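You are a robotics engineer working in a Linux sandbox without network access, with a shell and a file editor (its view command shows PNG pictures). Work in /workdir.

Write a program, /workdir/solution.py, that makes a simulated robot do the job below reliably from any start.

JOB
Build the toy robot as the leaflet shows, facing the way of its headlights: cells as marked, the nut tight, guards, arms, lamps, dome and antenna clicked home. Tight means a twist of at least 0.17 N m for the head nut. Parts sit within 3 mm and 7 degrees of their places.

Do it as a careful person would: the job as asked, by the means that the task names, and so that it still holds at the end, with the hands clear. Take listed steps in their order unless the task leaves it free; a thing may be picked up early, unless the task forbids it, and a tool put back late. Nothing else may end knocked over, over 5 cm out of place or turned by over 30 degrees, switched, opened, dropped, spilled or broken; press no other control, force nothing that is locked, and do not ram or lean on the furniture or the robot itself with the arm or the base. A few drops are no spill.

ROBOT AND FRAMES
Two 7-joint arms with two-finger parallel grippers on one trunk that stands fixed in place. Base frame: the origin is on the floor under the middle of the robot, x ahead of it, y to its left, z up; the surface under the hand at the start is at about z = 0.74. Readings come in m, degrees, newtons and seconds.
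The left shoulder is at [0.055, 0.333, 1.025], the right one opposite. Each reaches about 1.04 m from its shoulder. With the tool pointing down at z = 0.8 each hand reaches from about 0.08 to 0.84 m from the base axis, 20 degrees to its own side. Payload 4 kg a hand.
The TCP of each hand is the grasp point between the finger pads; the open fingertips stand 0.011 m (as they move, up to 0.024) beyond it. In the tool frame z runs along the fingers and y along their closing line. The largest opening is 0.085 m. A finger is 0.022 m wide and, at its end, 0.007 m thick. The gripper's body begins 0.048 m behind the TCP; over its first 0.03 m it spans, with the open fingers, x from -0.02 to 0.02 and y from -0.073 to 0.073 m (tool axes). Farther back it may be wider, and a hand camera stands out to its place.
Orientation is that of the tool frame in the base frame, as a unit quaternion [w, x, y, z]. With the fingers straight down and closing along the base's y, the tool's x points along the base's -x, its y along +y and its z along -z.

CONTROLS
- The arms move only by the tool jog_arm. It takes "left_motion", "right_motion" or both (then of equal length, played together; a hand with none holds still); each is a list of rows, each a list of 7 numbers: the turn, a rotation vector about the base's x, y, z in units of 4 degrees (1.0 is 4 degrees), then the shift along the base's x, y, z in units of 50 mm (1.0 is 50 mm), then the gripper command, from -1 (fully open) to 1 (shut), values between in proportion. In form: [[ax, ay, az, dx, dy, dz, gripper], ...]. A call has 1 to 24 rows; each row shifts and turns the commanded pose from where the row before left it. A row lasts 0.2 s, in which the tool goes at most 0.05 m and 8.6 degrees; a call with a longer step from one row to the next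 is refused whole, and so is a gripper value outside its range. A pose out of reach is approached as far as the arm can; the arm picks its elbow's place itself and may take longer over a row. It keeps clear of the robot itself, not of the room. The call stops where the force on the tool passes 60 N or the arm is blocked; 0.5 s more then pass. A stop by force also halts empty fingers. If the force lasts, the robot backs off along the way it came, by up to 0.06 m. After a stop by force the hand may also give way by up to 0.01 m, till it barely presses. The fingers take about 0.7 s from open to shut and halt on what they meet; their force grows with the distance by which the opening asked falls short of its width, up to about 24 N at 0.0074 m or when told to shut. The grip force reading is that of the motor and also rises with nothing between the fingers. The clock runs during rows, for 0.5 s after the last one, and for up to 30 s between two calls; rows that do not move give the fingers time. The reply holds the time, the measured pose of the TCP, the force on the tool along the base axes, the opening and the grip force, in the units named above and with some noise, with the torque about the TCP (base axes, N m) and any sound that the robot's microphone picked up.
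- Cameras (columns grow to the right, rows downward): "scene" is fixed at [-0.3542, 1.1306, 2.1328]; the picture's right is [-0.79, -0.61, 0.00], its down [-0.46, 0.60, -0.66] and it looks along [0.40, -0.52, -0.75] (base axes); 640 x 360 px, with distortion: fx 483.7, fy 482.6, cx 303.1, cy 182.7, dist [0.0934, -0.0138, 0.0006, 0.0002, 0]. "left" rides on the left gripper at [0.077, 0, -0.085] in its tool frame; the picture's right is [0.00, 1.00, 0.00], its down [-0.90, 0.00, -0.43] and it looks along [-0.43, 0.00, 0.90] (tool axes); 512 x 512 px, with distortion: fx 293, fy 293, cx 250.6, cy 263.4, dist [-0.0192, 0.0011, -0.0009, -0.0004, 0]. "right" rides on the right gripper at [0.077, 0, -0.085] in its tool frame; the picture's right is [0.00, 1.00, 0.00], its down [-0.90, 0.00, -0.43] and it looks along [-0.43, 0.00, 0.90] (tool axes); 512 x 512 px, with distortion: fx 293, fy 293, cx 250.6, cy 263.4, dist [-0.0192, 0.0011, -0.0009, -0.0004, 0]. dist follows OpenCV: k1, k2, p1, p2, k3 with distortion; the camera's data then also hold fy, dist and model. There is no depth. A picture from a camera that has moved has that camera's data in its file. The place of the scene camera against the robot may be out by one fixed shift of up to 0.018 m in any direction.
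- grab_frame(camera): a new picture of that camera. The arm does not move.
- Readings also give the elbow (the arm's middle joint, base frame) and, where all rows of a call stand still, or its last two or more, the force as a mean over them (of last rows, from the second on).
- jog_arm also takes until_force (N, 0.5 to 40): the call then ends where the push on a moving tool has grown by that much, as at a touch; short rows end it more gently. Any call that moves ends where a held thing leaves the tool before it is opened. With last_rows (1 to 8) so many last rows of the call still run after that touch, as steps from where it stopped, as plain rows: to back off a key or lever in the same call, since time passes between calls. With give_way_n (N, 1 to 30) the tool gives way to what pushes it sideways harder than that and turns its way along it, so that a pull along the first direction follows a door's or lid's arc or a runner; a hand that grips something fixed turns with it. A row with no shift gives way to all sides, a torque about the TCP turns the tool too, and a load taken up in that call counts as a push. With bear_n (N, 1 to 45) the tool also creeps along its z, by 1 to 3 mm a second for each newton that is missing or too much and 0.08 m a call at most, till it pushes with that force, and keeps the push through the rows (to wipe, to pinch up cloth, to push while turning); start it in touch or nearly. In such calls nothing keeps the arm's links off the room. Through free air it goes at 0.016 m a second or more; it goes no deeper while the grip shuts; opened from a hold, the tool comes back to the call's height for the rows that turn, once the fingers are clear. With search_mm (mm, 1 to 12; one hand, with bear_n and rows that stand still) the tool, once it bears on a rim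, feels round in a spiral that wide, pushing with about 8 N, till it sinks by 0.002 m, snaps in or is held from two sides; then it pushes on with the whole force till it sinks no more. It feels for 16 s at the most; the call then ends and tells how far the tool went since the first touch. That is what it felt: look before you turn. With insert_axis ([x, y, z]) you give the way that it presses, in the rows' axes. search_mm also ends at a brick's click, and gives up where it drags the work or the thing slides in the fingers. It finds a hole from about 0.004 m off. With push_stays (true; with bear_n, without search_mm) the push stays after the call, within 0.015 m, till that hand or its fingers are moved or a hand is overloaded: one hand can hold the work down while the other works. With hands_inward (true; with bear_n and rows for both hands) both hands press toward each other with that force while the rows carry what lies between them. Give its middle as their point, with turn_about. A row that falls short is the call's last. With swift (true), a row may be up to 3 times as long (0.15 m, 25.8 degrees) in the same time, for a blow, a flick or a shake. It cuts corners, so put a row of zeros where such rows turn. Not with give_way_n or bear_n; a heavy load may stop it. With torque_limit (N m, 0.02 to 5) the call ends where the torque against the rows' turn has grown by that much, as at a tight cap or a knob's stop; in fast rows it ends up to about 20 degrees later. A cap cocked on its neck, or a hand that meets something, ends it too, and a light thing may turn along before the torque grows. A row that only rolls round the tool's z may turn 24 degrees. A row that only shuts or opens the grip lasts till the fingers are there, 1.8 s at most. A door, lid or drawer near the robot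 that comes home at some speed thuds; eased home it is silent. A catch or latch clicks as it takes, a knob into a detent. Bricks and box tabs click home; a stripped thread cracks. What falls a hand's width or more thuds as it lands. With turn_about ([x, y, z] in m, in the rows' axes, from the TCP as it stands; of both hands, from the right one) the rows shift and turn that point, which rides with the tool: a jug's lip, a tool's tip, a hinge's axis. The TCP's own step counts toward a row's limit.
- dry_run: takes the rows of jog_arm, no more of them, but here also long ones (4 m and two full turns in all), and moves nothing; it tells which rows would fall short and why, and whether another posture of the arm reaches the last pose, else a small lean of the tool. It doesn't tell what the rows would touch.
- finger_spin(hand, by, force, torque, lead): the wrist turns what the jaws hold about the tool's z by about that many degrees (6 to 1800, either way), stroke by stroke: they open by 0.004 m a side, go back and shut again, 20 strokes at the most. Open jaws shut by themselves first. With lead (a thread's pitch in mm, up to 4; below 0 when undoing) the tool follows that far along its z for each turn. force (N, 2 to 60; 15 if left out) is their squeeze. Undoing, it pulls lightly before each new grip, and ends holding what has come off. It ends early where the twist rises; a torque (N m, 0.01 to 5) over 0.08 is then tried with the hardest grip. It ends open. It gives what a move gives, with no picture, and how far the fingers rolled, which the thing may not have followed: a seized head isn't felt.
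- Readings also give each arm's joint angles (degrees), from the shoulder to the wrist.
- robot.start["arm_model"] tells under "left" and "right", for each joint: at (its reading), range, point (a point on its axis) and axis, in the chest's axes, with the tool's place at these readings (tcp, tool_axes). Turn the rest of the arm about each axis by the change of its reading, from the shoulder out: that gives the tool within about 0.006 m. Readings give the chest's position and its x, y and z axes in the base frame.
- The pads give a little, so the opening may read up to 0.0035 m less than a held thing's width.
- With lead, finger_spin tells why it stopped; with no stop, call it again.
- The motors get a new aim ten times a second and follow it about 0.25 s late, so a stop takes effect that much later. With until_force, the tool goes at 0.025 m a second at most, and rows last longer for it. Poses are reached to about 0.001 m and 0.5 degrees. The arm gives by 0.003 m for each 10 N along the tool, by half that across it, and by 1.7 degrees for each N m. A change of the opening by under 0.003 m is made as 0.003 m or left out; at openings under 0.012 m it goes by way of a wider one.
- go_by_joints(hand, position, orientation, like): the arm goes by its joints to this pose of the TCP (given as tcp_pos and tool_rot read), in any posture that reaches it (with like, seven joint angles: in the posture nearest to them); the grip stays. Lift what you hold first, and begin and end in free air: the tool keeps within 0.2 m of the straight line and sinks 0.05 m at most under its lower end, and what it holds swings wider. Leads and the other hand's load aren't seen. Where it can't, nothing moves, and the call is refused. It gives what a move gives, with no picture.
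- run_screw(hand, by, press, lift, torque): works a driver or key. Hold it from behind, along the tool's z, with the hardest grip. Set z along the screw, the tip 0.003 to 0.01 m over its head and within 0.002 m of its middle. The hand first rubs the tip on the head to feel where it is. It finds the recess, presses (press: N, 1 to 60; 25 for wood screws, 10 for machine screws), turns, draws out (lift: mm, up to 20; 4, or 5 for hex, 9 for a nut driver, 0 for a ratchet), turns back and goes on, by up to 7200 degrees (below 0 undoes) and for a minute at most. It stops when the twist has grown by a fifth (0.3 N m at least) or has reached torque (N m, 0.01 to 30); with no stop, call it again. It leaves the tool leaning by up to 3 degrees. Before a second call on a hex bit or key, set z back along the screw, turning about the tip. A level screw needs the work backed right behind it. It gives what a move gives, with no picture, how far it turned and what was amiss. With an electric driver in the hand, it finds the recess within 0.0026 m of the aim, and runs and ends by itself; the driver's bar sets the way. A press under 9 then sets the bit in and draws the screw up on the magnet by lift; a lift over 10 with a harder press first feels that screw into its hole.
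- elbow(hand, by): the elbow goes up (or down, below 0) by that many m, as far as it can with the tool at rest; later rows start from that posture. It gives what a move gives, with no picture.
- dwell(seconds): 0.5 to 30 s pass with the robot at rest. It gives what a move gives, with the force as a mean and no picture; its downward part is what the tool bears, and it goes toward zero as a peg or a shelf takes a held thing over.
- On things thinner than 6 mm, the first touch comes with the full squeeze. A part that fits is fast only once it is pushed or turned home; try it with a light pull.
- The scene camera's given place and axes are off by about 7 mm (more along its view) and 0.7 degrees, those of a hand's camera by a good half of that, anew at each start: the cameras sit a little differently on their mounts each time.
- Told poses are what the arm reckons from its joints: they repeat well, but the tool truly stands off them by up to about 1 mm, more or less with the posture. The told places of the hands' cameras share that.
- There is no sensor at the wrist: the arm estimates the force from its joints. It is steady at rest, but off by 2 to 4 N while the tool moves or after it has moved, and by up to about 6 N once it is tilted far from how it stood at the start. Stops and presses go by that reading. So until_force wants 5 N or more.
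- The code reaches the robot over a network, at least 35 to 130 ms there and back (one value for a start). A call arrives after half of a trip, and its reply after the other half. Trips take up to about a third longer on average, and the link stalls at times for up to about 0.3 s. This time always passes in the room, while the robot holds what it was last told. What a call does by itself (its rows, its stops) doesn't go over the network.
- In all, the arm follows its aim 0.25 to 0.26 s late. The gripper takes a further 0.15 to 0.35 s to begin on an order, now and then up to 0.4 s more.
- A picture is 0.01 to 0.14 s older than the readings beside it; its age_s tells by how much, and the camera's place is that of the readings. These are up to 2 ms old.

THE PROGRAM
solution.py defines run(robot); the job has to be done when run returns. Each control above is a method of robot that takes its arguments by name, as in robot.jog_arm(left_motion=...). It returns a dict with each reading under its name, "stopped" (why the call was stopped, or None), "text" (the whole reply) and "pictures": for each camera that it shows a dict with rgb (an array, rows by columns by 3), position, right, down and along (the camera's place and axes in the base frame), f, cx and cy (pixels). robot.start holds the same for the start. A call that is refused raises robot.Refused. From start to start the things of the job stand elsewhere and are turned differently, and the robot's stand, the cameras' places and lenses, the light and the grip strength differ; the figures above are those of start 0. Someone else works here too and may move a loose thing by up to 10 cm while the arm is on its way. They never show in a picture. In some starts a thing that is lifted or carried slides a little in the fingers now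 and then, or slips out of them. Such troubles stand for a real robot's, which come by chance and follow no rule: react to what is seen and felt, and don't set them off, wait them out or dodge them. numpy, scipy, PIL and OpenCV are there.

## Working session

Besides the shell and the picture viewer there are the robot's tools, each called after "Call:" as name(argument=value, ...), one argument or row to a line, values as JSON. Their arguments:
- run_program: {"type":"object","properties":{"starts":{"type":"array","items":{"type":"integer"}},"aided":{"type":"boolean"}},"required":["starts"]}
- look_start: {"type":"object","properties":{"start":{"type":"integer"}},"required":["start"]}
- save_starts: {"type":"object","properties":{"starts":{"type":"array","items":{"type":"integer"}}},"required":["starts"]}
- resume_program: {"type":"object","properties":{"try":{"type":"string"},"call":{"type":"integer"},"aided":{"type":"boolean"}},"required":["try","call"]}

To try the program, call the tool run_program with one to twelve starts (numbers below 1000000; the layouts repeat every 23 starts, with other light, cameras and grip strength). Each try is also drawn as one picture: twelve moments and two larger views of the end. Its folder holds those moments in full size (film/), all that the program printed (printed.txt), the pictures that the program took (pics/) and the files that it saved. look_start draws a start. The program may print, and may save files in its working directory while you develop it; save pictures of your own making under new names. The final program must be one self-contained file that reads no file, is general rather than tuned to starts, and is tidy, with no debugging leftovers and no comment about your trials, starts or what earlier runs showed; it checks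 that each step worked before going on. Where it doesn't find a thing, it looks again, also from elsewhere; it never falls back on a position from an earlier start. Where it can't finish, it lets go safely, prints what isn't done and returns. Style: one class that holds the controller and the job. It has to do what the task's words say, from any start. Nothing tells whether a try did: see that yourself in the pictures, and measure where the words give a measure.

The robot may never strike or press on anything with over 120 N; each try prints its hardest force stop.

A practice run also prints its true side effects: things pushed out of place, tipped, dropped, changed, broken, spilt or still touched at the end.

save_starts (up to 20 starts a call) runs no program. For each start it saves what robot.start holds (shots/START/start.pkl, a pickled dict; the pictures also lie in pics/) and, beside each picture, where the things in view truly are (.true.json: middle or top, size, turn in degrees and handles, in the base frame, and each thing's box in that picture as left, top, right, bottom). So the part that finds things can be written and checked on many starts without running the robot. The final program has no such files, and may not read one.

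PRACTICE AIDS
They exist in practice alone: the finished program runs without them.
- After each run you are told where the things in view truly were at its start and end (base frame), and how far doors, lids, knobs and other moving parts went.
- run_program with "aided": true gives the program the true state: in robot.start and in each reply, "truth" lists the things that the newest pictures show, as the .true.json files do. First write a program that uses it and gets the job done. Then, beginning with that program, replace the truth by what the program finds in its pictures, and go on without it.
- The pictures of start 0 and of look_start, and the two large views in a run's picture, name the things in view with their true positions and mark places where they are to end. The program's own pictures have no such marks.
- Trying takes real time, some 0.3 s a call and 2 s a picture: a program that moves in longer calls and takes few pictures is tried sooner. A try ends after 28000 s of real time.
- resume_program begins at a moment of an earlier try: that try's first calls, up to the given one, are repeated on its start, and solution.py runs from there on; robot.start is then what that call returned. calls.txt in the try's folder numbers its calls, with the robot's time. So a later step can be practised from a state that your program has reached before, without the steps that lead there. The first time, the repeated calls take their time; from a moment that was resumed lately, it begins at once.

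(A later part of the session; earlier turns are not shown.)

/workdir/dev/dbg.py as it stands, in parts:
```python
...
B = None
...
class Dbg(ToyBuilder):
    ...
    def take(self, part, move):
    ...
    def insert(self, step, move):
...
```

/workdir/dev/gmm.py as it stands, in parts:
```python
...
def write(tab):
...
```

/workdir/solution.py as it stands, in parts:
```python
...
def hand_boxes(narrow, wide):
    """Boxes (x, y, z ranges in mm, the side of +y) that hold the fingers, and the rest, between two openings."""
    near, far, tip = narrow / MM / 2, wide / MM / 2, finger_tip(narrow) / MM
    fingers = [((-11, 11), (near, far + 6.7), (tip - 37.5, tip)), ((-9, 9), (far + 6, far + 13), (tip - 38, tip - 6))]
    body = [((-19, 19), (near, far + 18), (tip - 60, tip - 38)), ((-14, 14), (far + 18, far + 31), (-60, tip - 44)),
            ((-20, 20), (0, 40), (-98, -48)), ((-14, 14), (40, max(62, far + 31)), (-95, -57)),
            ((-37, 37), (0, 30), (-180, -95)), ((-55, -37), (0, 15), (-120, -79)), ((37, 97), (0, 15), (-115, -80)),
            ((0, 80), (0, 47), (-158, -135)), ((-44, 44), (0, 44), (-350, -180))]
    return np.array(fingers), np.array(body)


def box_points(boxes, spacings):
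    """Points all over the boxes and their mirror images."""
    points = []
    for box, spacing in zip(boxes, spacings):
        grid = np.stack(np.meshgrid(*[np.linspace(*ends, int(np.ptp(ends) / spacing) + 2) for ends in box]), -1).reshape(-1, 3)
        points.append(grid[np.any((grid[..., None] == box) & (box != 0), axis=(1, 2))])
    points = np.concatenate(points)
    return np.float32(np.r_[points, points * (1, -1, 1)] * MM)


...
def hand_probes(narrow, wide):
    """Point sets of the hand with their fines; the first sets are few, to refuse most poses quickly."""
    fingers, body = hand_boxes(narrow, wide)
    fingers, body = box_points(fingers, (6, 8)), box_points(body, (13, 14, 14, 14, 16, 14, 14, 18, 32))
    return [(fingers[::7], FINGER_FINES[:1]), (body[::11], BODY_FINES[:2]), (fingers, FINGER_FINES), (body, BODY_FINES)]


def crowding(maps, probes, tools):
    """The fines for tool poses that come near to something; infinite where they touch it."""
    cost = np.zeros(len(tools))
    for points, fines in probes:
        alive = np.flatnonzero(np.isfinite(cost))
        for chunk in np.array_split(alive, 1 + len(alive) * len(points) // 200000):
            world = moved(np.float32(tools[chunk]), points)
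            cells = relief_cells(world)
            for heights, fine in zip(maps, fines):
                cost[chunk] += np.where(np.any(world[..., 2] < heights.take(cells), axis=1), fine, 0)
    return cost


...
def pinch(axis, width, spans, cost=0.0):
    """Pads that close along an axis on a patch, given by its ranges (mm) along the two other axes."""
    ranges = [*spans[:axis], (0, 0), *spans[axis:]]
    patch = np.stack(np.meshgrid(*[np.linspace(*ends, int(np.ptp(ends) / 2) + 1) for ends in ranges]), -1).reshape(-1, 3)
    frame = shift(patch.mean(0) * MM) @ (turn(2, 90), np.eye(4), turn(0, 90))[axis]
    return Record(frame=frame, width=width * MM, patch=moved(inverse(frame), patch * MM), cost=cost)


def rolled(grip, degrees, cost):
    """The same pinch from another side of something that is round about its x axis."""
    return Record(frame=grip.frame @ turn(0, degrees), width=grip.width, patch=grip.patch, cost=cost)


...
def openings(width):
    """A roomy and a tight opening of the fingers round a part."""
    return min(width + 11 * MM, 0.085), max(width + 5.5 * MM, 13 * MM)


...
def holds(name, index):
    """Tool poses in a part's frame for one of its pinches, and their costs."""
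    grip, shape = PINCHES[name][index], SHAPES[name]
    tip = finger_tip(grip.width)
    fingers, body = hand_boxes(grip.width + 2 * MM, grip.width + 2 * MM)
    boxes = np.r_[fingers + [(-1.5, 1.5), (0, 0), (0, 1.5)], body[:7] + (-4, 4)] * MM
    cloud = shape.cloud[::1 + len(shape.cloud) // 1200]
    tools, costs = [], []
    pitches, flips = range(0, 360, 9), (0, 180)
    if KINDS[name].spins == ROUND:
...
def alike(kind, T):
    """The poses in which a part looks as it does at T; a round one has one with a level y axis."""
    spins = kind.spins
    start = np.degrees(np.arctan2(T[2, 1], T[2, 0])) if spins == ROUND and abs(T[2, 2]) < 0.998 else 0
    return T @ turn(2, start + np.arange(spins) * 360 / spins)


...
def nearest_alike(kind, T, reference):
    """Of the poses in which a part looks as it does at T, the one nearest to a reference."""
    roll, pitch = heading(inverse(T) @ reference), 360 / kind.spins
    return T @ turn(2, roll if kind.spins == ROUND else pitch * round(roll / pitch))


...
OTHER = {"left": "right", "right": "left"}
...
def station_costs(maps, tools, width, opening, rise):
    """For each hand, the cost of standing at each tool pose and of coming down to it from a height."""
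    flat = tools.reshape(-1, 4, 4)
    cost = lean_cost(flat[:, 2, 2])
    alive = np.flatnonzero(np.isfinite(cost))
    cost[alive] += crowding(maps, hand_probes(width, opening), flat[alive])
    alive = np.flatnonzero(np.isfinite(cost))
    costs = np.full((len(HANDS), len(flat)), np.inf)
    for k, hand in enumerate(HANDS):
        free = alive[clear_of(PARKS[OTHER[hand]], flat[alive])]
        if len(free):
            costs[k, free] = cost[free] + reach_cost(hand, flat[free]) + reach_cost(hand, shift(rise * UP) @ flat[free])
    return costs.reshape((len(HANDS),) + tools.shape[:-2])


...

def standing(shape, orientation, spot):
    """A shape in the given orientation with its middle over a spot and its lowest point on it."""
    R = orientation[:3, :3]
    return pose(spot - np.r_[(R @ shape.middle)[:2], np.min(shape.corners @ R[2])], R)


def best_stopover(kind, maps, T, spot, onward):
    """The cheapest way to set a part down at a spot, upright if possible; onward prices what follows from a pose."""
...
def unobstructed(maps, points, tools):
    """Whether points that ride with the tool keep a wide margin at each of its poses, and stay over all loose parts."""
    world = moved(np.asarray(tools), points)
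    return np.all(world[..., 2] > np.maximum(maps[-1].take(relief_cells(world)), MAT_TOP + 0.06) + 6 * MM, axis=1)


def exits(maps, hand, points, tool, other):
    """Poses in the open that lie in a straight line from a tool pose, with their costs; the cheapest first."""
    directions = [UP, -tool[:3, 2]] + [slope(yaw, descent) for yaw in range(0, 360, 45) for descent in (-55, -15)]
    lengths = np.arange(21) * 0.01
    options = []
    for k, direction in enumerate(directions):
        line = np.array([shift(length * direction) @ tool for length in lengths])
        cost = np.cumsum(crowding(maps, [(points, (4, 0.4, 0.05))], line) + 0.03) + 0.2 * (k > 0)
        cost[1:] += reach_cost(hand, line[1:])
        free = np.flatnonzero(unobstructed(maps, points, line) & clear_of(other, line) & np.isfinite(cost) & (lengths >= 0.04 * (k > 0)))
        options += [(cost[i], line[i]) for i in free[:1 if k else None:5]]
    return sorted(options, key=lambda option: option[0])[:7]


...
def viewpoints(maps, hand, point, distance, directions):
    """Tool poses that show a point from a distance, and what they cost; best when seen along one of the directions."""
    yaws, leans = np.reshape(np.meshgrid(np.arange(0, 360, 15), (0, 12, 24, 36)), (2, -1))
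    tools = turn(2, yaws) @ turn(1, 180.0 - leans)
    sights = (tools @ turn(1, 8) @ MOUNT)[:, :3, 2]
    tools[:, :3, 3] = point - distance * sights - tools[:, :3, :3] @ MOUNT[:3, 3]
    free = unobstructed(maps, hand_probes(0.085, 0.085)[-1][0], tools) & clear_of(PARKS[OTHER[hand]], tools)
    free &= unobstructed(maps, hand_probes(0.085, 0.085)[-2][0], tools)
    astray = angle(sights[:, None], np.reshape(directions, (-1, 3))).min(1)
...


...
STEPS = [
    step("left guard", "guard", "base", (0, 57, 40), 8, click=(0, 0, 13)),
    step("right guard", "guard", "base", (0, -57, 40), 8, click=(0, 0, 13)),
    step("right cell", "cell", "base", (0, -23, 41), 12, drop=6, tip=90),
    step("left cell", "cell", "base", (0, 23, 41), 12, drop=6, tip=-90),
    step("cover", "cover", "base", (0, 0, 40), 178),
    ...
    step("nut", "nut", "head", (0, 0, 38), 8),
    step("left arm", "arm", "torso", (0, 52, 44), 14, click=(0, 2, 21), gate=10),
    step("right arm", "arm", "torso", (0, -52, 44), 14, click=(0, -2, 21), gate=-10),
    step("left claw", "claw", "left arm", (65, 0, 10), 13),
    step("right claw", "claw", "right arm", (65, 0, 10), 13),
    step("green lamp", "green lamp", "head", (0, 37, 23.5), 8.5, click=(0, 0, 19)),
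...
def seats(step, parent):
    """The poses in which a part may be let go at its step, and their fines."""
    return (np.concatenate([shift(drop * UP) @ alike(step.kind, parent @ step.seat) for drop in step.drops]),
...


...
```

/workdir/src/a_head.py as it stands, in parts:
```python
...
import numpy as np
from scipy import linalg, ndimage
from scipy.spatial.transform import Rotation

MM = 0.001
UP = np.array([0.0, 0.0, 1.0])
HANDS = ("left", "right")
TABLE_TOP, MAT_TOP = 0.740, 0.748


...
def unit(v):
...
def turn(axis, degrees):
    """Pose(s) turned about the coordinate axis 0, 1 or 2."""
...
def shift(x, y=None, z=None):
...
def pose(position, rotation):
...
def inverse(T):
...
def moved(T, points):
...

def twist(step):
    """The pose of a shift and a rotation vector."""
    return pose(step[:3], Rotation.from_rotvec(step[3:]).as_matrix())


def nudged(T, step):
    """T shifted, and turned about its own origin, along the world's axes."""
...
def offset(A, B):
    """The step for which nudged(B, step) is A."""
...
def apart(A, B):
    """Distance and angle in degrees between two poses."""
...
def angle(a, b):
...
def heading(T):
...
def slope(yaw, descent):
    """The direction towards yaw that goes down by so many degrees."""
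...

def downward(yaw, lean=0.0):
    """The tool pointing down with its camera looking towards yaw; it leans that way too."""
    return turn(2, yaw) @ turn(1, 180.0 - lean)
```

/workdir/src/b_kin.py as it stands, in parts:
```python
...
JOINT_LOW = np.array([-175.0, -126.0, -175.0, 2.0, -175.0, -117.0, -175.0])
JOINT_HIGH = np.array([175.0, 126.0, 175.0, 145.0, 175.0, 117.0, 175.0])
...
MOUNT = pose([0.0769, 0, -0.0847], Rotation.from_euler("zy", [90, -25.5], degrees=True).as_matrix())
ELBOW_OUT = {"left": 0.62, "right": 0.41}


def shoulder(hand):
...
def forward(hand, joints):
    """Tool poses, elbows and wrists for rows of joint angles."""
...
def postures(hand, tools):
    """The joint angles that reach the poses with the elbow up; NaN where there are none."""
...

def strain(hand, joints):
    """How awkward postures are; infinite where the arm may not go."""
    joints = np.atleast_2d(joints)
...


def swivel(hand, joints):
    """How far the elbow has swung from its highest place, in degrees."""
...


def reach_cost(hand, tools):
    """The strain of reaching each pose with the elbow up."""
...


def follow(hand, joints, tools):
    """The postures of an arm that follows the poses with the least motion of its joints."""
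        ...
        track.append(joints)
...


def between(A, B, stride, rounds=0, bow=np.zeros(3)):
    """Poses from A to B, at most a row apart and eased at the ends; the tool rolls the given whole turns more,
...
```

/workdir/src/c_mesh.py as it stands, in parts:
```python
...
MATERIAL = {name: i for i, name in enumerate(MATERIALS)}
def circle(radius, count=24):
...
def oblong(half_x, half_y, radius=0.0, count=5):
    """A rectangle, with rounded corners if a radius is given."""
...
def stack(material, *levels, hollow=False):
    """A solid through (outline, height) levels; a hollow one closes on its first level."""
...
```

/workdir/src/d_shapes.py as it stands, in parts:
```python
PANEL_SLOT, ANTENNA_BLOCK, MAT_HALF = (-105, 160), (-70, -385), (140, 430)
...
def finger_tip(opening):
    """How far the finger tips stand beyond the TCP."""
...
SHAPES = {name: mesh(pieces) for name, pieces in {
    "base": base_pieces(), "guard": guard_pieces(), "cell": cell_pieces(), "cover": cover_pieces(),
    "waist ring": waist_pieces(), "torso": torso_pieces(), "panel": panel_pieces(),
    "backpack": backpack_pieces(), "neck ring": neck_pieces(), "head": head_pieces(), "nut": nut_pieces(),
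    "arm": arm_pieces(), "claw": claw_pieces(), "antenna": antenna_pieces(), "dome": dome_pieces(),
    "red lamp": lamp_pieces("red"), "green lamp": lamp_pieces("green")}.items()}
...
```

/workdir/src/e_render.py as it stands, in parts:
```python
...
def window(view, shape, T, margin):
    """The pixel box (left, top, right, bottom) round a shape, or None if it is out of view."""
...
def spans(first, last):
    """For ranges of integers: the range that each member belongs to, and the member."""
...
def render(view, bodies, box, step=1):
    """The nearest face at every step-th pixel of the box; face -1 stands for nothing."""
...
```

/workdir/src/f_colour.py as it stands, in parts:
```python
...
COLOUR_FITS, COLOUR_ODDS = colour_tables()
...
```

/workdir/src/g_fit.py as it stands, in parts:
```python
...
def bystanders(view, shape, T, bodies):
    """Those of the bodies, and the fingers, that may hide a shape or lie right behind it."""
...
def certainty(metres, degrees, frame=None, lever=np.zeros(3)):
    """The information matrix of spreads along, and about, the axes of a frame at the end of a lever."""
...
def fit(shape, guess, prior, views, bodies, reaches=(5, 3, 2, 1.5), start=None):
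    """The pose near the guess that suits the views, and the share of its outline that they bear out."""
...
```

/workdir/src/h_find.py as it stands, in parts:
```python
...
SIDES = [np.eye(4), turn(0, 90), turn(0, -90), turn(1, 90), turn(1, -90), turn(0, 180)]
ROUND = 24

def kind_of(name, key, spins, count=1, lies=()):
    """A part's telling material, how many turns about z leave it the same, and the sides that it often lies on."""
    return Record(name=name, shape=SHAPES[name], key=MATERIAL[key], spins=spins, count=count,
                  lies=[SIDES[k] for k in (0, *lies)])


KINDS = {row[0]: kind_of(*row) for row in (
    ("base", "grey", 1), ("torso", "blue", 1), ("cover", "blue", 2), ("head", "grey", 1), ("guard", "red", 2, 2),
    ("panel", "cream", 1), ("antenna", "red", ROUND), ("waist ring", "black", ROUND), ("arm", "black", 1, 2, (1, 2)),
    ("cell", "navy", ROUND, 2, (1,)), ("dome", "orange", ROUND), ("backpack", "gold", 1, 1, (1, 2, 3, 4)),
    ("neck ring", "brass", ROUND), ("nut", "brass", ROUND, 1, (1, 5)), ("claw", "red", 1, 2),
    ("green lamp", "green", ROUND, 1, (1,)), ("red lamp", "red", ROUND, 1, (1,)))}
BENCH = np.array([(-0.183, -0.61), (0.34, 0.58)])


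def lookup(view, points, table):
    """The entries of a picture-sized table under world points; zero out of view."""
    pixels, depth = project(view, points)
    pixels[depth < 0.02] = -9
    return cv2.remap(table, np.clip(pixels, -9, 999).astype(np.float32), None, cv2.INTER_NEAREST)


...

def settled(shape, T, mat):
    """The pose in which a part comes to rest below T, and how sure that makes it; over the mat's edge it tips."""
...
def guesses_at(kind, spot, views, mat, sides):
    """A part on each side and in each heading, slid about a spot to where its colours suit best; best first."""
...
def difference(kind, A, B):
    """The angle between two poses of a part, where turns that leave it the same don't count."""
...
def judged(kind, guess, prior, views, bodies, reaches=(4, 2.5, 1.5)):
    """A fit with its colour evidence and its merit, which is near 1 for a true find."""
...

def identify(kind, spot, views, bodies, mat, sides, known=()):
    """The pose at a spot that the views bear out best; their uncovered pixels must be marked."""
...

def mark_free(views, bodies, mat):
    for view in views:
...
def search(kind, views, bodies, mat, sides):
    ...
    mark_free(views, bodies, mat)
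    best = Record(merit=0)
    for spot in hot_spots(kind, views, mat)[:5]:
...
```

View /workdir/view/a.png

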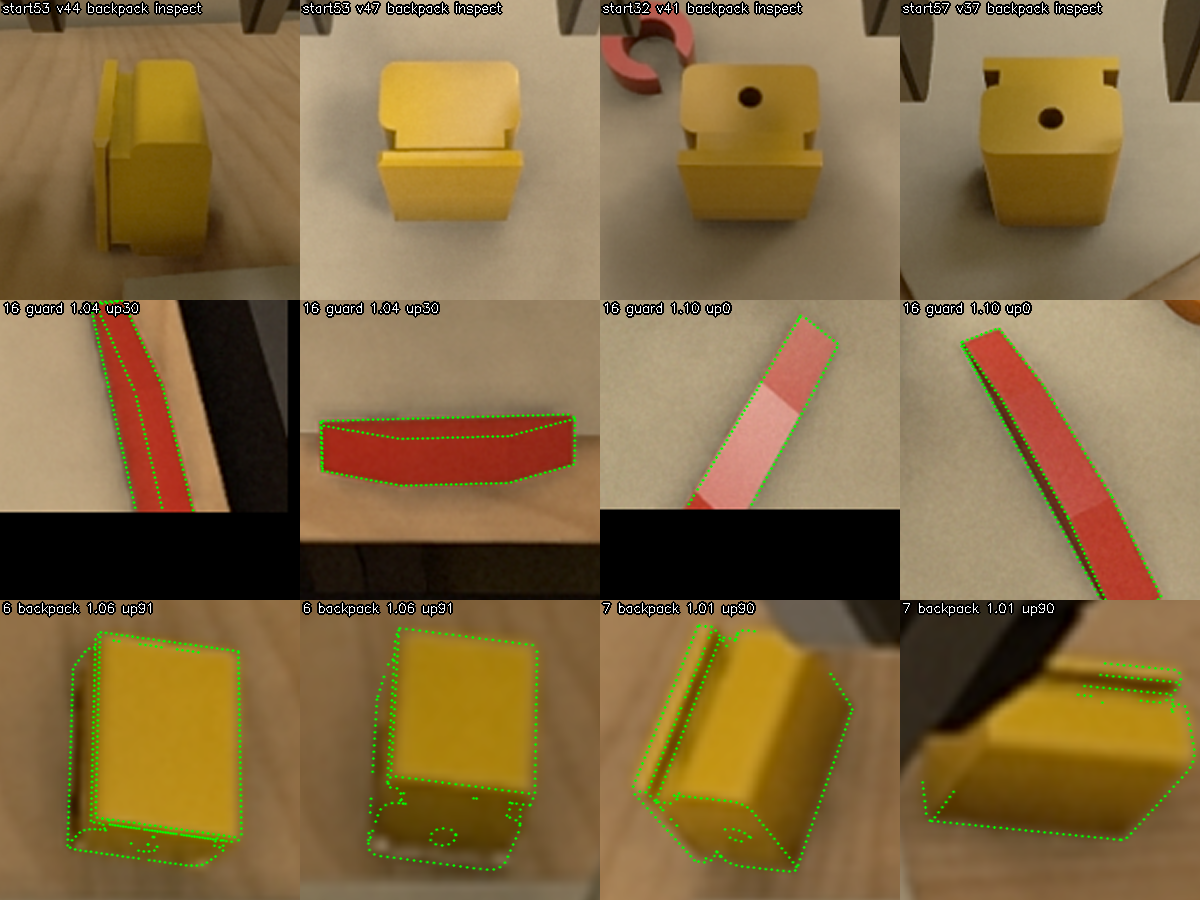

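```bash
cd /workdir; mkdir -p old; cp -r src old/src_010; cp dev/dbg.py old/dbg_010.py
python - <<'E'
import re
p='/workdir/src/a_head.py'; s=open(p).read()
s=s.replace("from scipy import linalg, ndimage\nfrom scipy.spatial.transform import Rotation","from scipy import linalg, ndimage\nfrom scipy.sparse.csgraph import dijkstra\nfrom scipy.spatial.distance import cdist\nfrom scipy.spatial.transform import Rotation")
s=s.replace('HANDS = ("left", "right")\n','HANDS = ("left", "right")\nOTHER = {"left": "right", "right": "left"}\n')
s=s.replace('''def twist(step):
    """The pose of a shift and a rotation vector."""
    return pose(step[:3], Rotation.from_rotvec(step[3:]).as_matrix())


''','')
s=s.replace('''def downward(yaw, lean=0.0):
    """The tool pointing down with its camera looking towards yaw; it leans that way too."""
    return turn(2, yaw) @ turn(1, 180.0 - lean)
''','''def downward(yaw, lean=0.0):
    """The tool pointing down with its camera looking towards yaw; it leans that way too."""
    return turn(2, yaw) @ turn(1, 180.0 - lean)


def eased(rows):
    """Shares of a way for steps of at most one of its rows, shorter at the two ends."""
    count = int(np.ceil(rows + 1e-6))
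    return np.r_[0.35, 1:count, count - 0.35, count] / count if count > 1 else np.ones(1)


def between(A, B, stride):
    """Poses on the straight way from A to B."""
    distance, degrees = apart(B, A)
    return [nudged(A, share * offset(B, A)) for share in eased(max(distance / stride, degrees / 8))]
''')
open(p,'w').write(s)

p='/workdir/src/b_kin.py'; s=open(p).read()
s=s.replace('ELBOW_OUT = {"left": 0.62, "right": 0.41}\n','')
a=s.index('def strain('); b=s.index('def swivel(')
s=s[:a]+'''def skeleton(hand, joints):
    """Points of the arm for rows of joint angles: five of its links (the third is the elbow), the wrist, and the hand."""
    tool, elbow, wrist = forward(hand, joints)
    links = [shoulder(hand) + k * (elbow - shoulder(hand)) for k in (0.5, 0.75, 1)] + [elbow + k * (wrist - elbow) / 3 for k in (1, 2, 3)]
    return np.concatenate([np.stack(links, 1), moved(tool, [(0, 0, -0.2), (0, 0, -0.1), (0, 0, 0), MOUNT[:3, 3]])], axis=1)


'''+s[b:]
a=s.index('def reach_cost('); b=s.index('def follow(')
s=s[:a]+s[b:]
a=s.index('def between(')
s=s[:a]+'''def sweep(hand, first, last):
    """Tool poses, at most a row apart, of an arm that goes straight by its joints from one posture to another."""
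    shares = np.linspace(0, 1, 17)
    tools = forward(hand, first + np.outer(shares, last - first))[0]
    ways = np.linalg.norm(np.diff(tools[:, :3, 3], axis=0), axis=1)
    turns = np.degrees(Rotation.from_matrix(tools[1:, :3, :3] @ np.swapaxes(tools[:-1, :3, :3], 1, 2)).magnitude())
    rows = np.r_[0, np.cumsum(np.maximum(np.maximum(ways / 0.036, turns / 7.8), np.abs(last - first).max() / 160 + 1e-6))]
    return forward(hand, first + np.outer(np.interp(eased(rows[-1]) * rows[-1], rows, shares), last - first))[0]
'''
open(p,'w').write(s)
E
cat > src/i_room.py <<'E'


# ---------------------------------------------------------------- room for the arms

RELIEF_STEP, RELIEF_LOW, RELIEF_SIZE = 1.5 * MM, np.array([-0.05, -0.8]), (760, 1150)
MARGINS = ((1.5, 1.2), (4.5, 1.8), (9.0, 2.5), (18.0, 6.0))
FINGER_FINES, BODY_FINES = (np.inf, 0.7, 0.2, 0.0), (np.inf, np.inf, 0.8, 0.3)
PARKS = {"left": pose((0.40, 0.57, 1.09), downward(-150)), "right": pose((0.44, -0.30, 1.09), downward(180))}
VIAS = np.array([pose((x, y, z), downward(180)) for x in (0.3, 0.42, 0.56) for y in np.arange(-0.25, 0.56, 0.16) for z in (0.96, 1.1)])


def relief_cells(points):
    cells = ((points[..., :2] - RELIEF_LOW.astype(np.float32)) / RELIEF_STEP + 0.5).astype(np.int32)
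    return np.ravel_multi_index((cells[..., 0], cells[..., 1]), RELIEF_SIZE, mode="clip")


def room_round(mat, bodies, joints):
    """The height of all that stands about, once for each margin (sideways, upwards) of the hand and once for the
    arm's links, and the places of the two arms."""
    heights = np.full(RELIEF_SIZE, TABLE_TOP, np.float32)
    pixels = lambda corners: np.int32((moved(mat, np.c_[corners, np.zeros(4)])[:, 1::-1] - RELIEF_LOW[::-1]) / RELIEF_STEP + 0.5)
    wall = oblong(1.5, 0.5) - (0, 0.5 - BENCH[0, 1])
    cv2.fillConvexPoly(heights, pixels(oblong(*MAT_HALF) * MM), MAT_TOP)
    cv2.fillConvexPoly(heights, pixels(wall), 2.0)
    points = np.concatenate([moved(T, shape.cloud) for shape, T in bodies])
    np.maximum.at(heights.reshape(-1), relief_cells(points), points[:, 2].astype(np.float32))
    disc = lambda radius: cv2.getStructuringElement(cv2.MORPH_ELLIPSE, (2 * round(radius * MM / RELIEF_STEP) + 1,) * 2)
    links = cv2.fillConvexPoly(cv2.dilate(heights, np.ones_like(disc(55))) + 0.055, pixels(wall + (0, 0.11)), 2.0)
    return Record(layers=[cv2.dilate(heights, disc(sideways)) + upwards * MM for sideways, upwards in MARGINS], links=links,
                  arms={hand: skeleton(hand, joints[hand])[0] for hand in HANDS})


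def strain(room, hand, joints):
    """How awkward postures are; infinite where the arm may not go."""
    points = skeleton(hand, np.nan_to_num(joints))
    spare = np.minimum(joints - JOINT_LOW, JOINT_HIGH - joints) - (0, 0, 0, 3, 0, 0, 0)
    allowed = (spare.min(1) > 2) & (points[:, 2, 1] < 0.62) & (points[:, 2, 2] > 1.12) & (points[:, 5, 0] > 0.17)
    allowed &= np.all(points[:, :5, 2] > room.links.take(relief_cells(points[:, :5])), axis=1)
    allowed &= cdist(points.reshape(-1, 3), room.arms[OTHER[hand]]).reshape(len(points), -1).min(1) > 0.16
    cramped = np.sum(np.maximum(1 - spare / (30, 30, 30, 20, 30, 18, 40), 0) ** 2, axis=1)
    return np.where(allowed, cramped + 3 * np.maximum(1 - np.abs(joints[:, 5]) / 30, 0) ** 2, np.inf)


def reach_cost(room, hand, tools):
    return strain(room, hand, postures(hand, tools))


def hand_boxes(narrow, wide):
    """Boxes (x, y, z ranges in mm, the side of +y) that hold the fingers, and the rest, between two openings."""
    near, far, tip = narrow / MM / 2, wide / MM / 2, finger_tip(narrow) / MM
    fingers = [((-11, 11), (near, far + 6.7), (tip - 37.5, tip)), ((-9, 9), (far + 6, far + 13), (tip - 38, tip - 6))]
    body = [((-19, 19), (near, far + 18), (tip - 60, tip - 38)), ((-14, 14), (far + 18, far + 31), (-60, tip - 44)),
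            ((-20, 20), (0, 40), (-98, -48)), ((-14, 14), (40, max(62, far + 31)), (-95, -57)),
            ((-37, 37), (0, 30), (-180, -95)), ((-55, -37), (0, 15), (-120, -79)), ((37, 97), (0, 15), (-115, -80)),
            ((0, 80), (0, 47), (-158, -135)), ((-44, 44), (0, 44), (-350, -180))]
    return np.array(fingers), np.array(body)


def box_points(boxes, spacings):
    """Points all over the boxes and their mirror images."""
    points = []
    for box, spacing in zip(boxes, spacings):
        grid = np.stack(np.meshgrid(*[np.linspace(*ends, int(np.ptp(ends) / spacing) + 2) for ends in box]), -1).reshape(-1, 3)
        points.append(grid[np.any((grid[..., None] == box) & (box != 0), axis=(1, 2))])
    points = np.concatenate(points)
    return np.float32(np.r_[points, points * (1, -1, 1)] * MM)


@functools.cache
def hand_probes(narrow, wide):
    """Point sets of the hand with their fines; the first sets are few, to refuse most poses quickly."""
    fingers, body = hand_boxes(narrow, wide)
    fingers, body = box_points(fingers, (6, 8)), box_points(body, (13, 14, 14, 14, 16, 14, 14, 18, 32))
    return [(fingers[::7], FINGER_FINES[:1]), (body[::11], BODY_FINES[:2]), (fingers, FINGER_FINES), (body, BODY_FINES)]


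def hand_points(*widths):
    """Points of the hand for the openings that span the given ones."""
    return np.concatenate([points for points, _ in hand_probes(round(min(widths), 3), round(max(widths), 3))[2:]])


def crowding(room, probes, tools):
    """The fines for tool poses that come near to something; infinite where they touch it."""
    cost = np.zeros(len(tools))
    for points, fines in probes:
        alive = np.flatnonzero(np.isfinite(cost))
        for chunk in np.array_split(alive, 1 + len(alive) * len(points) // 200000):
            world = moved(np.float32(tools[chunk]), points)
            cells = relief_cells(world)
            for heights, fine in zip(room.layers, fines):
                cost[chunk] += np.where(np.any(world[..., 2] < heights.take(cells), axis=1), fine, 0)
    return cost


def unobstructed(room, points, tools):
    """Whether points that ride with the tool keep a wide margin at each of its poses, and stay over all loose parts."""
    world = moved(np.float32(tools), np.float32(points))
    return np.all(world[..., 2] > np.maximum(room.layers[-1].take(relief_cells(world)), MAT_TOP + 0.06) + 6 * MM, axis=1)


def exits(room, hand, tool, points, widest):
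    """Poses in the open that lie in a straight line from a tool pose, with their costs; the cheapest first."""
    directions = [UP, -tool[:3, 2]] + [slope(yaw, descent) for yaw in range(0, 360, 45) for descent in (-55, -15)]
    lengths = np.arange(25) * 0.01
    options = []
    for k, direction in enumerate(directions):
        line = np.array([shift(length * direction) @ tool for length in lengths])
        cost = np.cumsum(crowding(room, [(points, (4, 0.4, 0.05))], line) + 0.03) + 0.2 * (k > 0)
        reach = reach_cost(room, hand, line)
        cost += np.where(lengths > 0, reach, min(reach[0], 2)) + np.cumsum(np.isinf(reach)) * 0.3
        free = np.flatnonzero(unobstructed(room, widest, line) & np.isfinite(cost) & (lengths >= 0.04 * (k > 0)))
        options += [(cost[i], line[i]) for i in free[:1 if k else None:5]]
    return sorted(options, key=lambda option: option[0])[:8]


def route(room, hand, joints, start, goal, loads):
    """Legs of tool poses: out into the open, across, and in to the goal; None if there is no way. The loads are
    the points that ride with the tool on these three stretches."""
    outs, backs = exits(room, hand, start, *loads[:2]), exits(room, hand, goal, loads[2], loads[1])
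    if not outs or not backs or np.isinf(reach_cost(room, hand, goal)[0]):
        return None
    vias = postures(hand, VIAS)
    vias[:, 6] = (joints[6] + postures(hand, goal)[0, 6]) / 2
    vias = vias[np.isfinite(strain(room, hand, vias))]
    nodes = np.nan_to_num(np.r_[[follow(hand, joints, between(start, tool, 0.03))[-1] for _, tool in outs],
                                postures(hand, [tool for _, tool in backs]), vias[unobstructed(room, loads[1], forward(hand, vias)[0])]])
    places = forward(hand, nodes)[0][:, :3, 3]
    weights = cdist(places, places) + cdist(nodes, nodes, "chebyshev") / 300 + 0.2
    tolls = np.add.outer([cost for cost, _ in outs], [cost for cost, _ in backs])

    @functools.cache
    def leg(first, last):
        tools = sweep(hand, nodes[first], nodes[last])
        if unobstructed(room, loads[1][::2], tools).all():
            track = follow(hand, nodes[first], tools)
            if np.isfinite(strain(room, hand, track)[min(4, len(track) - 1):]).all() and np.abs(track[-1] - nodes[last]).max() < 100:
                return list(tools)
        weights[first, last] = np.inf
        return None

    for _ in range(400):
        lengths, before = dijkstra(weights, indices=range(len(outs)), return_predecessors=True)
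        totals = lengths[:, len(outs):len(outs) + len(backs)] + tolls
        if np.isinf(totals.min()):
            break
        out, back = np.unravel_index(np.argmin(totals), totals.shape)
        chain = [len(outs) + back]
        while chain[0] != out:
            chain.insert(0, before[out, chain[0]])
        legs = [leg(first, last) for first, last in zip(chain, chain[1:])]
        if all(legs):
            return [between(start, outs[out][1], 0.014), *legs, between(backs[back][1], goal, 0.012)]
    return None


def viewpoints(room, hand, point, distance, directions):
    """Tool poses that show a point from a distance, and what they cost; best when seen along one of the directions."""
    tools = downward(*np.reshape(np.meshgrid(np.arange(0, 360, 15), (0, 12, 24, 36)), (2, -1)))
    sights = (tools @ turn(1, 8) @ MOUNT)[:, :3, 2]
    tools[:, :3, 3] = point - distance * sights - tools[:, :3, :3] @ MOUNT[:3, 3]
    astray = angle(sights[:, None], np.reshape(directions, (-1, 3))).min(1)
    return tools, np.where(unobstructed(room, hand_points(0.085), tools), reach_cost(room, hand, tools) + (astray / 20) ** 2, np.inf)


# ---------------------------------------------------------------- ways to hold a part

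def pinch(axis, width, spans, cost=0.0, middle=0.0):
    """Pads that close along an axis on a patch, given by its ranges (mm) along the two other axes."""
    ranges = [*spans[:axis], (middle, middle), *spans[axis:]]
    patch = np.stack(np.meshgrid(*[np.linspace(*ends, int(np.ptp(ends) / 2) + 1) for ends in ranges]), -1).reshape(-1, 3)
    frame = shift(patch.mean(0) * MM) @ (turn(2, 90), np.eye(4), turn(0, 90))[axis]
    return Record(frame=frame, width=width * MM, patch=moved(inverse(frame), patch * MM), cost=cost)


def rolled(grip, degrees, cost):
    """The same pinch from another side of something that is round about its x axis."""
    return Record(frame=grip.frame @ turn(0, degrees), width=grip.width, patch=grip.patch, cost=cost)


BELLOWS = pinch(1, 16.9, ((13, 52), (10.6, 10.6)))
LAMP = [pinch(1, 14.4, ((0, 0), (0, 12))), pinch(2, 19.3, ((-4, 4), (-4, 4)), 2.0, 9.65)]
PINCHES = {
    "guard": [pinch(1, 23, ((-26, 26), (0, 13))), pinch(2, 13, ((-24, 24), (-11, 11)), 1.5, 6.5)],
    "cell": [pinch(2, 50, ((-9, 9), (-9, 9))), pinch(1, 25.6, ((0, 0), (-23, 23)), 1.5)],
    "cover": [pinch(0, 66, ((-38, 38), (0, 21))), pinch(2, 34, ((-14, 14), (-14, 14)), 1.5, 17)],
    "waist ring": [pinch(1, 45.5, ((0, 0), (0, 18))), pinch(2, 17.8, ((-16, 16), (-16, 16)), 1.5, 8.9)],
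    "torso": [pinch(0, 46, ((-34, 34), (51, 68))), pinch(2, 68, ((-22, 22), (-36, 36)), 1.5, 34)],
    "backpack": [pinch(1, 36, ((-6, 6), (0, 50))), pinch(0, 29, ((-14, 14), (0, 50)), 1.0, 4.5)],
    "panel": [pinch(0, 4, ((-26, 26), (30, 54))), pinch(1, 52, ((-2, 2), (20, 54)), 1.0)],
    "neck ring": [pinch(1, 33.4, ((0, 0), (0, 12))), pinch(2, 12, ((-12, 12), (-12, 12)), 1.5, 6)],
    "head": [pinch(0, 46, ((-22, 22), (0, 38))), pinch(2, 43.8, ((-12, 12), (-12, 12)), 1.5, 21.9)],
    "nut": [pinch(1, 24.6, ((0, 0), (4, 17))), pinch(2, 17.3, ((-6, 6), (-6, 6)), 2.0, 8.65)],
    "arm": [BELLOWS] + [rolled(BELLOWS, a, 1.2) for a in (-90, -68, -45, -22, 22, 45, 68)],
    "claw": [pinch(1, 18, ((-9, 6), (0, 12))), pinch(1, 32, ((22, 22), (0, 12)), 1.0), pinch(2, 12, ((-9, 30), (-9, 9)), 1.5, 6)],
    "antenna": [pinch(1, 13.5, ((0, 0), (12, 28)))],
    "dome": [pinch(1, 41.6, ((0, 0), (0, 21)))],
    "green lamp": LAMP, "red lamp": LAMP}


def openings(width):
    """A roomy and a tight opening of the fingers round a part."""
    return min(width + 11 * MM, 0.085), max(width + 5.5 * MM, 13 * MM)


@functools.cache
def holds(name, index):
    """Tool poses in a part's frame for one of its pinches, and their costs."""
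    grip, shape = PINCHES[name][index], SHAPES[name]
    tip = finger_tip(grip.width)
    fingers, body = hand_boxes(grip.width + 0.6 * MM, grip.width + 2 * MM)
    boxes = np.r_[fingers + [(-1.5, 1.5), (0, 0), (0, 1.5)], body[:7] + [(-4, 4), (-3, 4), (-4, 4)]] * MM
    cloud = shape.cloud[::1 + len(shape.cloud) // 1200]
    tools, costs = [], []
    pitches, flips = range(0, 360, 9), (0, 180)
    if KINDS[name].spins == ROUND:
        pitches, flips = ((0, 7.5), flips) if abs(grip.frame[2, 1]) > 0.5 else (pitches, (0,))
    for pitch, flip in itertools.product(pitches, flips):
        spun = turn(1, pitch) @ turn(2, flip)
        patch = moved(spun.T, grip.patch)[:, ::2]
        step = max(2 * MM, np.ptp(patch[:, 0]) / 14)
        across = step * np.arange(np.ceil((patch[:, 0].min() - 6 * MM) / step), (patch[:, 0].max() + 6 * MM) / step)
        deep = np.arange(patch[:, 1].min() + 2.5 * MM, min(patch[:, 1].max() + 5 * MM, patch[:, 1].min() + 45 * MM), 1.5 * MM)
        tips = np.stack(np.meshgrid(across, deep), -1).reshape(-1, 2)
        inside = np.abs(patch - tips[:, None] + (0, 18.75 * MM))
        cover = np.clip(np.min((11 * MM, 18.75 * MM) - inside, axis=2) / (3.5 * MM), 0, 1)
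        size = cover.sum(1) * (2 if np.ptp(grip.patch, axis=0)[::2].min() < 5 * MM else 0.3)
        tips, cover, size = tips[size > 3], cover[size > 3], size[size > 3]
        centre = cover @ patch / cover.sum(1, keepdims=True)
        lever = np.linalg.norm(centre - moved(inverse(grip.frame @ spun), shape.middle)[::2], axis=1)
        cost = grip.cost + 8 / size + lever / (40 * MM) + (np.abs(centre[:, 0] - tips[:, 0]) / (9 * MM)) ** 2
        if name == "arm":
            cost += 2 * (inverse(grip.frame @ spun)[0, 3] < tips[:, 0])  # the fingers would hide its socket
        local = moved(inverse(grip.frame @ spun), cloud)
        places = np.c_[tips[:, 0], np.zeros(len(tips)), tips[:, 1] - tip]
        for box in boxes:
            points = local[(np.abs(local[:, 1]) > box[1, 0]) & (np.abs(local[:, 1]) < box[1, 1])]
            x, z = (points[:, k] - places[:, k:k + 1] for k in (0, 2))
            cost[np.any((x > box[0, 0]) & (x < box[0, 1]) & (z > box[2, 0]) & (z < box[2, 1]), axis=1)] = np.inf
        tools += [grip.frame @ spun @ shift(place) for place in places[cost < 4.5]]
        costs += list(cost[cost < 4.5])
    return np.reshape(tools, (-1, 4, 4)), np.array(costs)


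def alike(kind, T):
    """The poses in which a part looks as it does at T; a round one has one with a level y axis."""
    spins = kind.spins
    start = np.degrees(np.arctan2(T[2, 1], T[2, 0])) if spins == ROUND and abs(T[2, 2]) < 0.998 else 0
    return T @ turn(2, start + np.arange(spins) * 360 / spins)


def nearest_alike(kind, T, reference):
    """Of the poses in which a part looks as it does at T, the one nearest to a reference."""
    roll, pitch = heading(inverse(T) @ reference), 360 / kind.spins
    return T @ turn(2, roll if kind.spins == ROUND else pitch * round(roll / pitch))


def backed_off(tool, distance):
    """The tool moved along the direction nearest to up in which open fingers slide off what they held."""
    along = UP - 0.15 * tool[:3, 2] * (abs(tool[2, 1]) > 0.7)
    return shift(distance * unit(along - tool[:3, 1] * (along @ tool[:3, 1]))) @ tool


def lean_cost(up_in_tool):
    lean = np.degrees(np.arccos(np.clip(-up_in_tool, -1, 1)))
    return np.where(lean < 93, 0.35 * np.minimum(lean / 30, (lean / 30) ** 2), np.inf)


def station_costs(room, tools, width, opening, rise):
    """For each hand, the cost of standing at each tool pose and of coming down to it from a height."""
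    flat = tools.reshape(-1, 4, 4)
    cost = lean_cost(flat[:, 2, 2])
    alive = np.flatnonzero(np.isfinite(cost))
    cost[alive] += crowding(room, hand_probes(width, opening), flat[alive])
    alive = np.flatnonzero(np.isfinite(cost))
    costs = np.full((len(HANDS), len(flat)), np.inf)
    for k, hand in enumerate(HANDS if len(alive) else ()):
        costs[k, alive] = cost[alive] + sum(reach_cost(room, hand, shift(up * UP) @ flat[alive]) for up in (0, rise))
    return costs.reshape((len(HANDS),) + tools.shape[:-2])


def best_move(part, room, T, goals, fines, rise, coaxial=False):
    """The cheapest way to take a part at T and leave it at one of the goals, which have fines. Holds like those
    that have failed on it cost more."""
    kind, best = part.kind, Record(cost=np.inf)
    starts = alike(kind, T)
    for index, grip in enumerate(PINCHES[kind.name]):
        tools, costs = holds(kind.name, index)
        bound = costs + sum(lean_cost((tools[:, :3, 2] @ places[:, 2, :3].T).min(1)) for places in (starts, goals))
        if coaxial:
            bound[(tools[:, 2, 2] > -0.999) | (np.abs(tools[:, 0, 3]) > 0.1 * MM)] = np.inf
        roomy, tight = openings(grip.width)
        for batch in np.array_split(np.argsort(bound), 1 + len(bound) * len(goals) // 1500):
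            batch = batch[bound[batch] < min(best.cost - 0.25, 99)]
            put = station_costs(room, goals @ tools[batch, None], grip.width, tight, rise) + fines - fines.min()
            batch, put = batch[np.isfinite(put).any((0, 2))], put[:, np.isfinite(put).any((0, 2))]
            grasps = starts @ tools[batch, None]
            get = station_costs(room, grasps, grip.width, tight, 0.06)
            for hand, failed in part.shunned:
                get[HANDS.index(hand)] += 1.2 * np.exp(-np.sum((grasps[..., :3, :3] - failed[:3, :3]) ** 2, axis=(2, 3)) / 0.3)
            total = costs[batch] + get.min(2) + put.min(2)
            if total.min(initial=np.inf) < best.cost:
                k, g = np.unravel_index(np.argmin(total), total.shape)
                best = Record(cost=total[k, g], hand=HANDS[k], width=grip.width, hold=tools[batch[g]],
                              start=starts[np.argmin(get[k, g])], goal=np.argmin(put[k, g]))
    best.cost += fines.min()
    if np.isfinite(best.cost):
        best.goal, (roomy, tight) = goals[best.goal], openings(best.width)
        crowds = [crowding(room, hand_probes(best.width, w), (best.start @ best.hold)[None])[0] for w in (roomy, tight)]
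        best.opening = roomy if crowds[0] <= crowds[1] + 0.3 else tight
    return best


def free_spot(room):
    """A roomy place on the mat that both hands reach well."""
    on_mat = cv2.distanceTransform(np.uint8(np.abs(room.layers[0] - MAT_TOP) < 3 * MM), cv2.DIST_L2, 3)[::4, ::4] * RELIEF_STEP
    space = cv2.distanceTransform(np.uint8(room.layers[0] < MAT_TOP + 3 * MM), cv2.DIST_L2, 3)[::4, ::4] * RELIEF_STEP
    xy = RELIEF_LOW + RELIEF_STEP * np.moveaxis(np.indices(RELIEF_SIZE)[:, ::4, ::4], 0, -1)
    merit = 3 * np.minimum(on_mat, 0.05) + np.minimum(space, 0.11) - 0.15 * np.linalg.norm(xy - (0.42, 0.05), axis=-1)
    return np.r_[xy[np.unravel_index(np.argmax(merit), merit.shape)], MAT_TOP]


def landings(kind, sides, spot, price):
    """Sets of poses in which a part may be let go to rest on one of the sides at a spot, and their fines, which
    include the price of that rest; level ones come first, then tipped ones."""
    for side in sides:
        count = 1 if kind.spins == ROUND and abs(side[2, 2]) > 0.5 else 6
        rests = [standing(kind.shape, turn(2, 360 * k / count) @ side, spot) for k in range(count)]
        rests = [(rest, fine) for rest, fine in zip(rests, map(price, rests)) if np.isfinite(fine)]
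        for tips in ([np.eye(4)], [turn(axis, a) for axis in (0, 1) for a in (-18, 18)]) if rests else ():
            options = [(shift(drop * UP) @ standing(kind.shape, variant @ tip, spot), fine + drop / (6 * MM))
                       for rest, fine in rests for variant in (alike(kind, rest)[::2] if kind.spins == ROUND else [rest])
                       for tip in tips for drop in (0, 3 * MM, 7 * MM)]
            yield tuple(map(np.array, zip(*options)))


def side_of(kind, T):
    """The side on which a part at T lies."""
    return min(SIDES, key=lambda side: angle(side[2, :3], T[2, :3]))


def best_stopover(part, room, spot, direct, onward):
    """The cheapest way to set a part down at a spot, from where the onward cost is less than the direct one; if the
    part can't be stood upright, it is brought a step nearer to that."""
    kind, side = part.kind, side_of(part.kind, part.T)
    if kind.name in HOMES:
        return Record(cost=np.inf)
    choices = [landings(kind, SIDES[:1], spot, lambda rest: cost if (cost := onward(rest)) < direct - 1.5 else np.inf)]
    if side is not SIDES[0] and np.isinf(direct):
        sides = SIDES[1:2] if kind.spins == ROUND else SIDES[1:5] if side is SIDES[5] else [side] + SIDES[1:5]
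        choices.append(landings(kind, sides, spot, lambda rest: min(onward(rest), 8)))
    for goals, fines in itertools.chain(*choices):
        move = best_move(part, room, part.T, goals, fines, 0.06)
        if np.isfinite(move.cost):
            return move
    return Record(cost=np.inf)


def best_press(room, point):
    """The hand and the tool pose in which the shut fingers press best on a point, with their tip or one of its edges."""
    edges = [shift(0, 0, -finger_tip(0))] + [
        turn(axis, side * lean) @ shift(-side * np.array(edge) * MM - finger_tip(0) * UP)
        for axis, edge in ((0, (0, 6, 0)), (1, (-9, 0, 0))) for side in (1, -1) for lean in (12, 24, 36, 48)]
    tools = (shift(point) @ downward(np.arange(0, 360, 15))[:, None] @ edges).reshape(-1, 4, 4)
    costs = station_costs(room, shift(5 * MM * UP) @ tools, 0.0, 0.0, 0.04) + 2 * lean_cost(tools[:, 2, 2])
    k, best = np.unravel_index(np.argmin(costs), costs.shape)
    return Record(cost=costs[k, best], hand=HANDS[k], tool=tools[best])


# ---------------------------------------------------------------- the leaflet's steps

def leaflet_step(label, name, parent, place, depth, click=None, drop=0, gate=0, tip=0):
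    """A part's seat on its parent and how deep it goes in (mm); at what height to press for its click; how far it
    may fall into the seat; from how far aside it must come."""
    return Record(label=label, kind=KINDS[name], parent=parent, seat=shift(np.multiply(place, MM)) @ turn(1, tip),
                  depth=depth * MM, click=click and click * MM, gate=gate * MM, drops=np.unique(np.linspace(0, drop, 4)) * MM)


STEPS = [
    leaflet_step("left guard", "guard", "base", (0, 57, 40), 8, click=13),
    leaflet_step("right guard", "guard", "base", (0, -57, 40), 8, click=13),
    leaflet_step("right cell", "cell", "base", (0, -23, 41), 12, drop=6, tip=90),
    leaflet_step("left cell", "cell", "base", (0, 23, 41), 12, drop=6, tip=-90),
    leaflet_step("cover", "cover", "base", (0, 0, 40), 178),
    leaflet_step("waist ring", "waist ring", "base", (0, 0, 74), 144),
    leaflet_step("torso", "torso", "base", (0, 0, 92), 126, drop=9),
    leaflet_step("backpack", "backpack", "torso", (-42.5, 0, 12), 38),
    leaflet_step("panel", "panel", "torso", (25.5, 0, 12), 38, drop=20),
    leaflet_step("neck ring", "neck ring", "base", (0, 0, 160), 58),
    leaflet_step("head", "head", "base", (0, 0, 172), 46),
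    leaflet_step("nut", "nut", "head", (0, 0, 38), 8),
    leaflet_step("left arm", "arm", "torso", (0, 52, 44), 14, click=22, gate=10),
    leaflet_step("right arm", "arm", "torso", (0, -52, 44), 14, click=22, gate=-10),
    leaflet_step("left claw", "claw", "left arm", (64.7, 0, 10), 13),
    leaflet_step("right claw", "claw", "right arm", (64.7, 0, 10), 13),
    leaflet_step("green lamp", "green lamp", "head", (0, 37, 23.2), 8, click=19.3),
    leaflet_step("red lamp", "red lamp", "head", (0, -37, 23.2), 8, click=19.3),
    leaflet_step("dome", "dome", "head", (0, 0, 38), 18, click=34),
    leaflet_step("antenna", "antenna", "backpack", (0, 0, 37), 11.5, click=93)]


def seats(step, parent):
    """The poses in which a part may be let go at its step, and their fines."""
    return (np.concatenate([shift(drop * UP) @ alike(step.kind, parent @ step.seat) for drop in step.drops]),
            np.repeat(step.drops, step.kind.spins) / (12 * MM))
E
python - <<'E'
p='/workdir/src/h_find.py'; s=open(p).read()
a=s.index('def kind_of('); b=s.index('def lookup(')
s=s[:a]+'''def kind_of(name, key, spins, count=1, lies=()):
    """A part's telling material, how many turns about z leave it the same, and the sides that it often lies on."""
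    return Record(name=name, shape=SHAPES[name], key=MATERIAL[key], spins=spins, count=count,
                  lies=[SIDES[k] for k in (0, *lies)])


KINDS = {row[0]: kind_of(*row) for row in (
    ("base", "grey", 1), ("torso", "blue", 1), ("cover", "blue", 2), ("head", "grey", 1), ("guard", "red", 2, 2),
    ("panel", "cream", 1), ("antenna", "red", ROUND), ("waist ring", "black", ROUND), ("arm", "black", 1, 2, (1, 2)),
    ("cell", "navy", ROUND, 2, (1,)), ("dome", "orange", ROUND), ("backpack", "gold", 1, 1, (1, 2, 3, 4)),
    ("neck ring", "brass", ROUND), ("nut", "brass", ROUND, 1, (1, 5)), ("claw", "red", 1, 2),
    ("green lamp", "green", ROUND, 1, (1,)), ("red lamp", "red", ROUND, 1, (1,)))}
# Turns that leave a part's outline the same, but not its face; and those that leave it wholly the same.
TWINS = {"base": turn(2, 180), "torso": turn(2, 180), "head": turn(2, 180), "backpack": shift(0, 0, 0.05) @ turn(0, 180)}
REVERSIBLE = {"waist ring": shift(0, 0, 0.0178) @ turn(0, 180), "neck ring": shift(0, 0, 0.012) @ turn(0, 180),
              "claw": shift(0, 0, 0.012) @ turn(0, 180)}
HOMES = {"panel": shift(np.r_[PANEL_SLOT, 0] * MM) @ turn(2, 180), "antenna": shift(np.r_[ANTENNA_BLOCK, 0] * MM)}
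BENCH = np.array([(-0.183, -0.61), (0.34, 0.58)])


'''+s[b:]
s=s.replace('''def settled(shape, T, mat):''','''def standing(shape, orientation, spot):
    """A shape in the given orientation with its middle over a spot and its lowest point on it."""
    R = orientation[:3, :3]
    return pose(spot - np.r_[(R @ shape.middle)[:2], np.min(shape.corners @ R[2])], R)


def settled(shape, T, mat):''')
a=s.index('def identify('); b=s.index('def mark_free(')
s=s[:a]+'''def contrast(views, shape, T, rivals, bodies):
    """The colour evidence for and against a shape at T, from the pixels that would differ with the rivals in its stead."""
    gains = [np.zeros(0)]
    for view in views:
        box = window(view, shape, T, 4)
        if box is not None:
            others = bystanders(view, shape, T, bodies) + [(view.fingers, view.tool)]
            this, that = (drawn.materials[drawn.face] for drawn in (render(view, some + others, box) for some in ([(shape, T)], rivals)))
            differ = ndimage.binary_erosion(this != that, np.ones((2, 2)))
            fits = COLOUR_FITS[view.tones[box[1]:box[3], box[0]:box[2]][differ]]
            fits[:, MATERIAL["other"]] = np.maximum(fits[:, MATERIAL["mat"]], fits[:, MATERIAL["wood"]])
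            gains.append(fits[np.arange(len(fits)), this[differ]] - fits[np.arange(len(fits)), that[differ]])
    gains = np.concatenate(gains)
    return gains[gains > 0].sum(), -gains[gains < 0].sum()


def socket_proof(T, views):
    """Evidence that the backpack's socket, a dark spot, is at the end where T has it."""
    total = 0.0
    for view, (sign, end) in itertools.product(views, ((1, T), (-1, T @ TWINS["backpack"]))):
        spots = moved(end, np.c_[np.r_[circle(1.5, 6), np.zeros((1, 2)), circle(6.5, 8)], np.full(15, 50)] * MM)
        to_eye = view.camera[:3, 3] - spots[6]
        size = view.focal[0] * 6.4 * MM * (end[:3, 2] @ to_eye) / (to_eye @ to_eye)
        grey = lookup(view, spots[None], np.float32(view.image.sum(2)) * view.free)[0]
        if size > 2 and grey.min() > 0:
            total += sign * np.clip(0.78 - grey[:7].min() / np.median(grey[7:]), -0.2, 0.3) * (size - 2) * 2
    return total


def twin_proof(kind, T, views, bodies):
    """Evidence that a part is as at T, not as its twin; it is plain beyond 1 or -1."""
    if kind.name == "backpack":
        return socket_proof(T, views)
    return np.subtract(*contrast(views, kind.shape, T, [(kind.shape, T @ TWINS[kind.name])], bodies)) / 150


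def identify(kind, spot, views, bodies, mat, sides, known=()):
    """The pose at a spot that the views bear out best, and whether it is plain; their free pixels must be marked."""
    twin = TWINS.get(kind.name, REVERSIBLE.get(kind.name, np.eye(4)))
    differs = lambda A, B: min(difference(kind, A, B), difference(kind, A @ twin, B)) > 35
    rivals = list(known)
    for T in guesses_at(kind, spot, views, mat, sides)[:40]:
        if len(rivals) < 5 and all(differs(T, other) for other in rivals):
            rivals.append(T)
    fits = [judged(kind, *settled(kind.shape, T, mat), views, bodies) for T in rivals]
    best = max(fits, key=lambda found: found.score)
    best.lead = best.score / max([found.score for found in fits if differs(found.T, best.T)] + [1e-9])
    if kind.name in TWINS:
        proof = twin_proof(kind, best.T, views, bodies)
        if proof < 0:
            lead, best = best.lead, judged(kind, *settled(kind.shape, best.T @ twin, mat), views, bodies)
            best.lead = lead
        best.lead = min(best.lead, 1 + 0.25 * abs(proof))
    elif kind.name in REVERSIBLE and best.T[2, 2] < -0.5:
        best.T = best.T @ twin
    best.plain = best.lead > 1.25
    return best


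def on_seat(shape, seat, depth, views, bodies):
    """The pose at or over a seat that the views bear out best, and the share of the colours that shows it there."""
    fits = []
    for up in np.r_[0, np.arange(4 * MM, min(depth + 3 * MM, 0.024), 4 * MM), np.arange(0.024, depth + 3 * MM, 7 * MM)]:
        found = fit(shape, shift(up * UP) @ seat, certainty((0.0007, 0.0007, 0.004), (2, 2, 3)), views, bodies, (4, 2.5, 1.5))
        pro, contra = contrast(views, shape, found.T, [], bodies)
        found.share, found.evidence = pro / (pro + contra + 1e-9), pro + contra
        found.merit = found.match + found.share - 0.08 * (apart(found.T, seat)[0] > 2.5 * MM) - 2 / np.sqrt(found.seen + 1)
        fits.append(found)
        if up == 0 and found.match > 0.75 and found.share > 0.9:
            break
    return max(fits, key=lambda found: found.merit)


'''+s[b:]
s=s.replace("best = Record(merit=0)","best = Record(merit=0, plain=False)")
open(p,'w').write(s)
E
```

```text
(no output)
```

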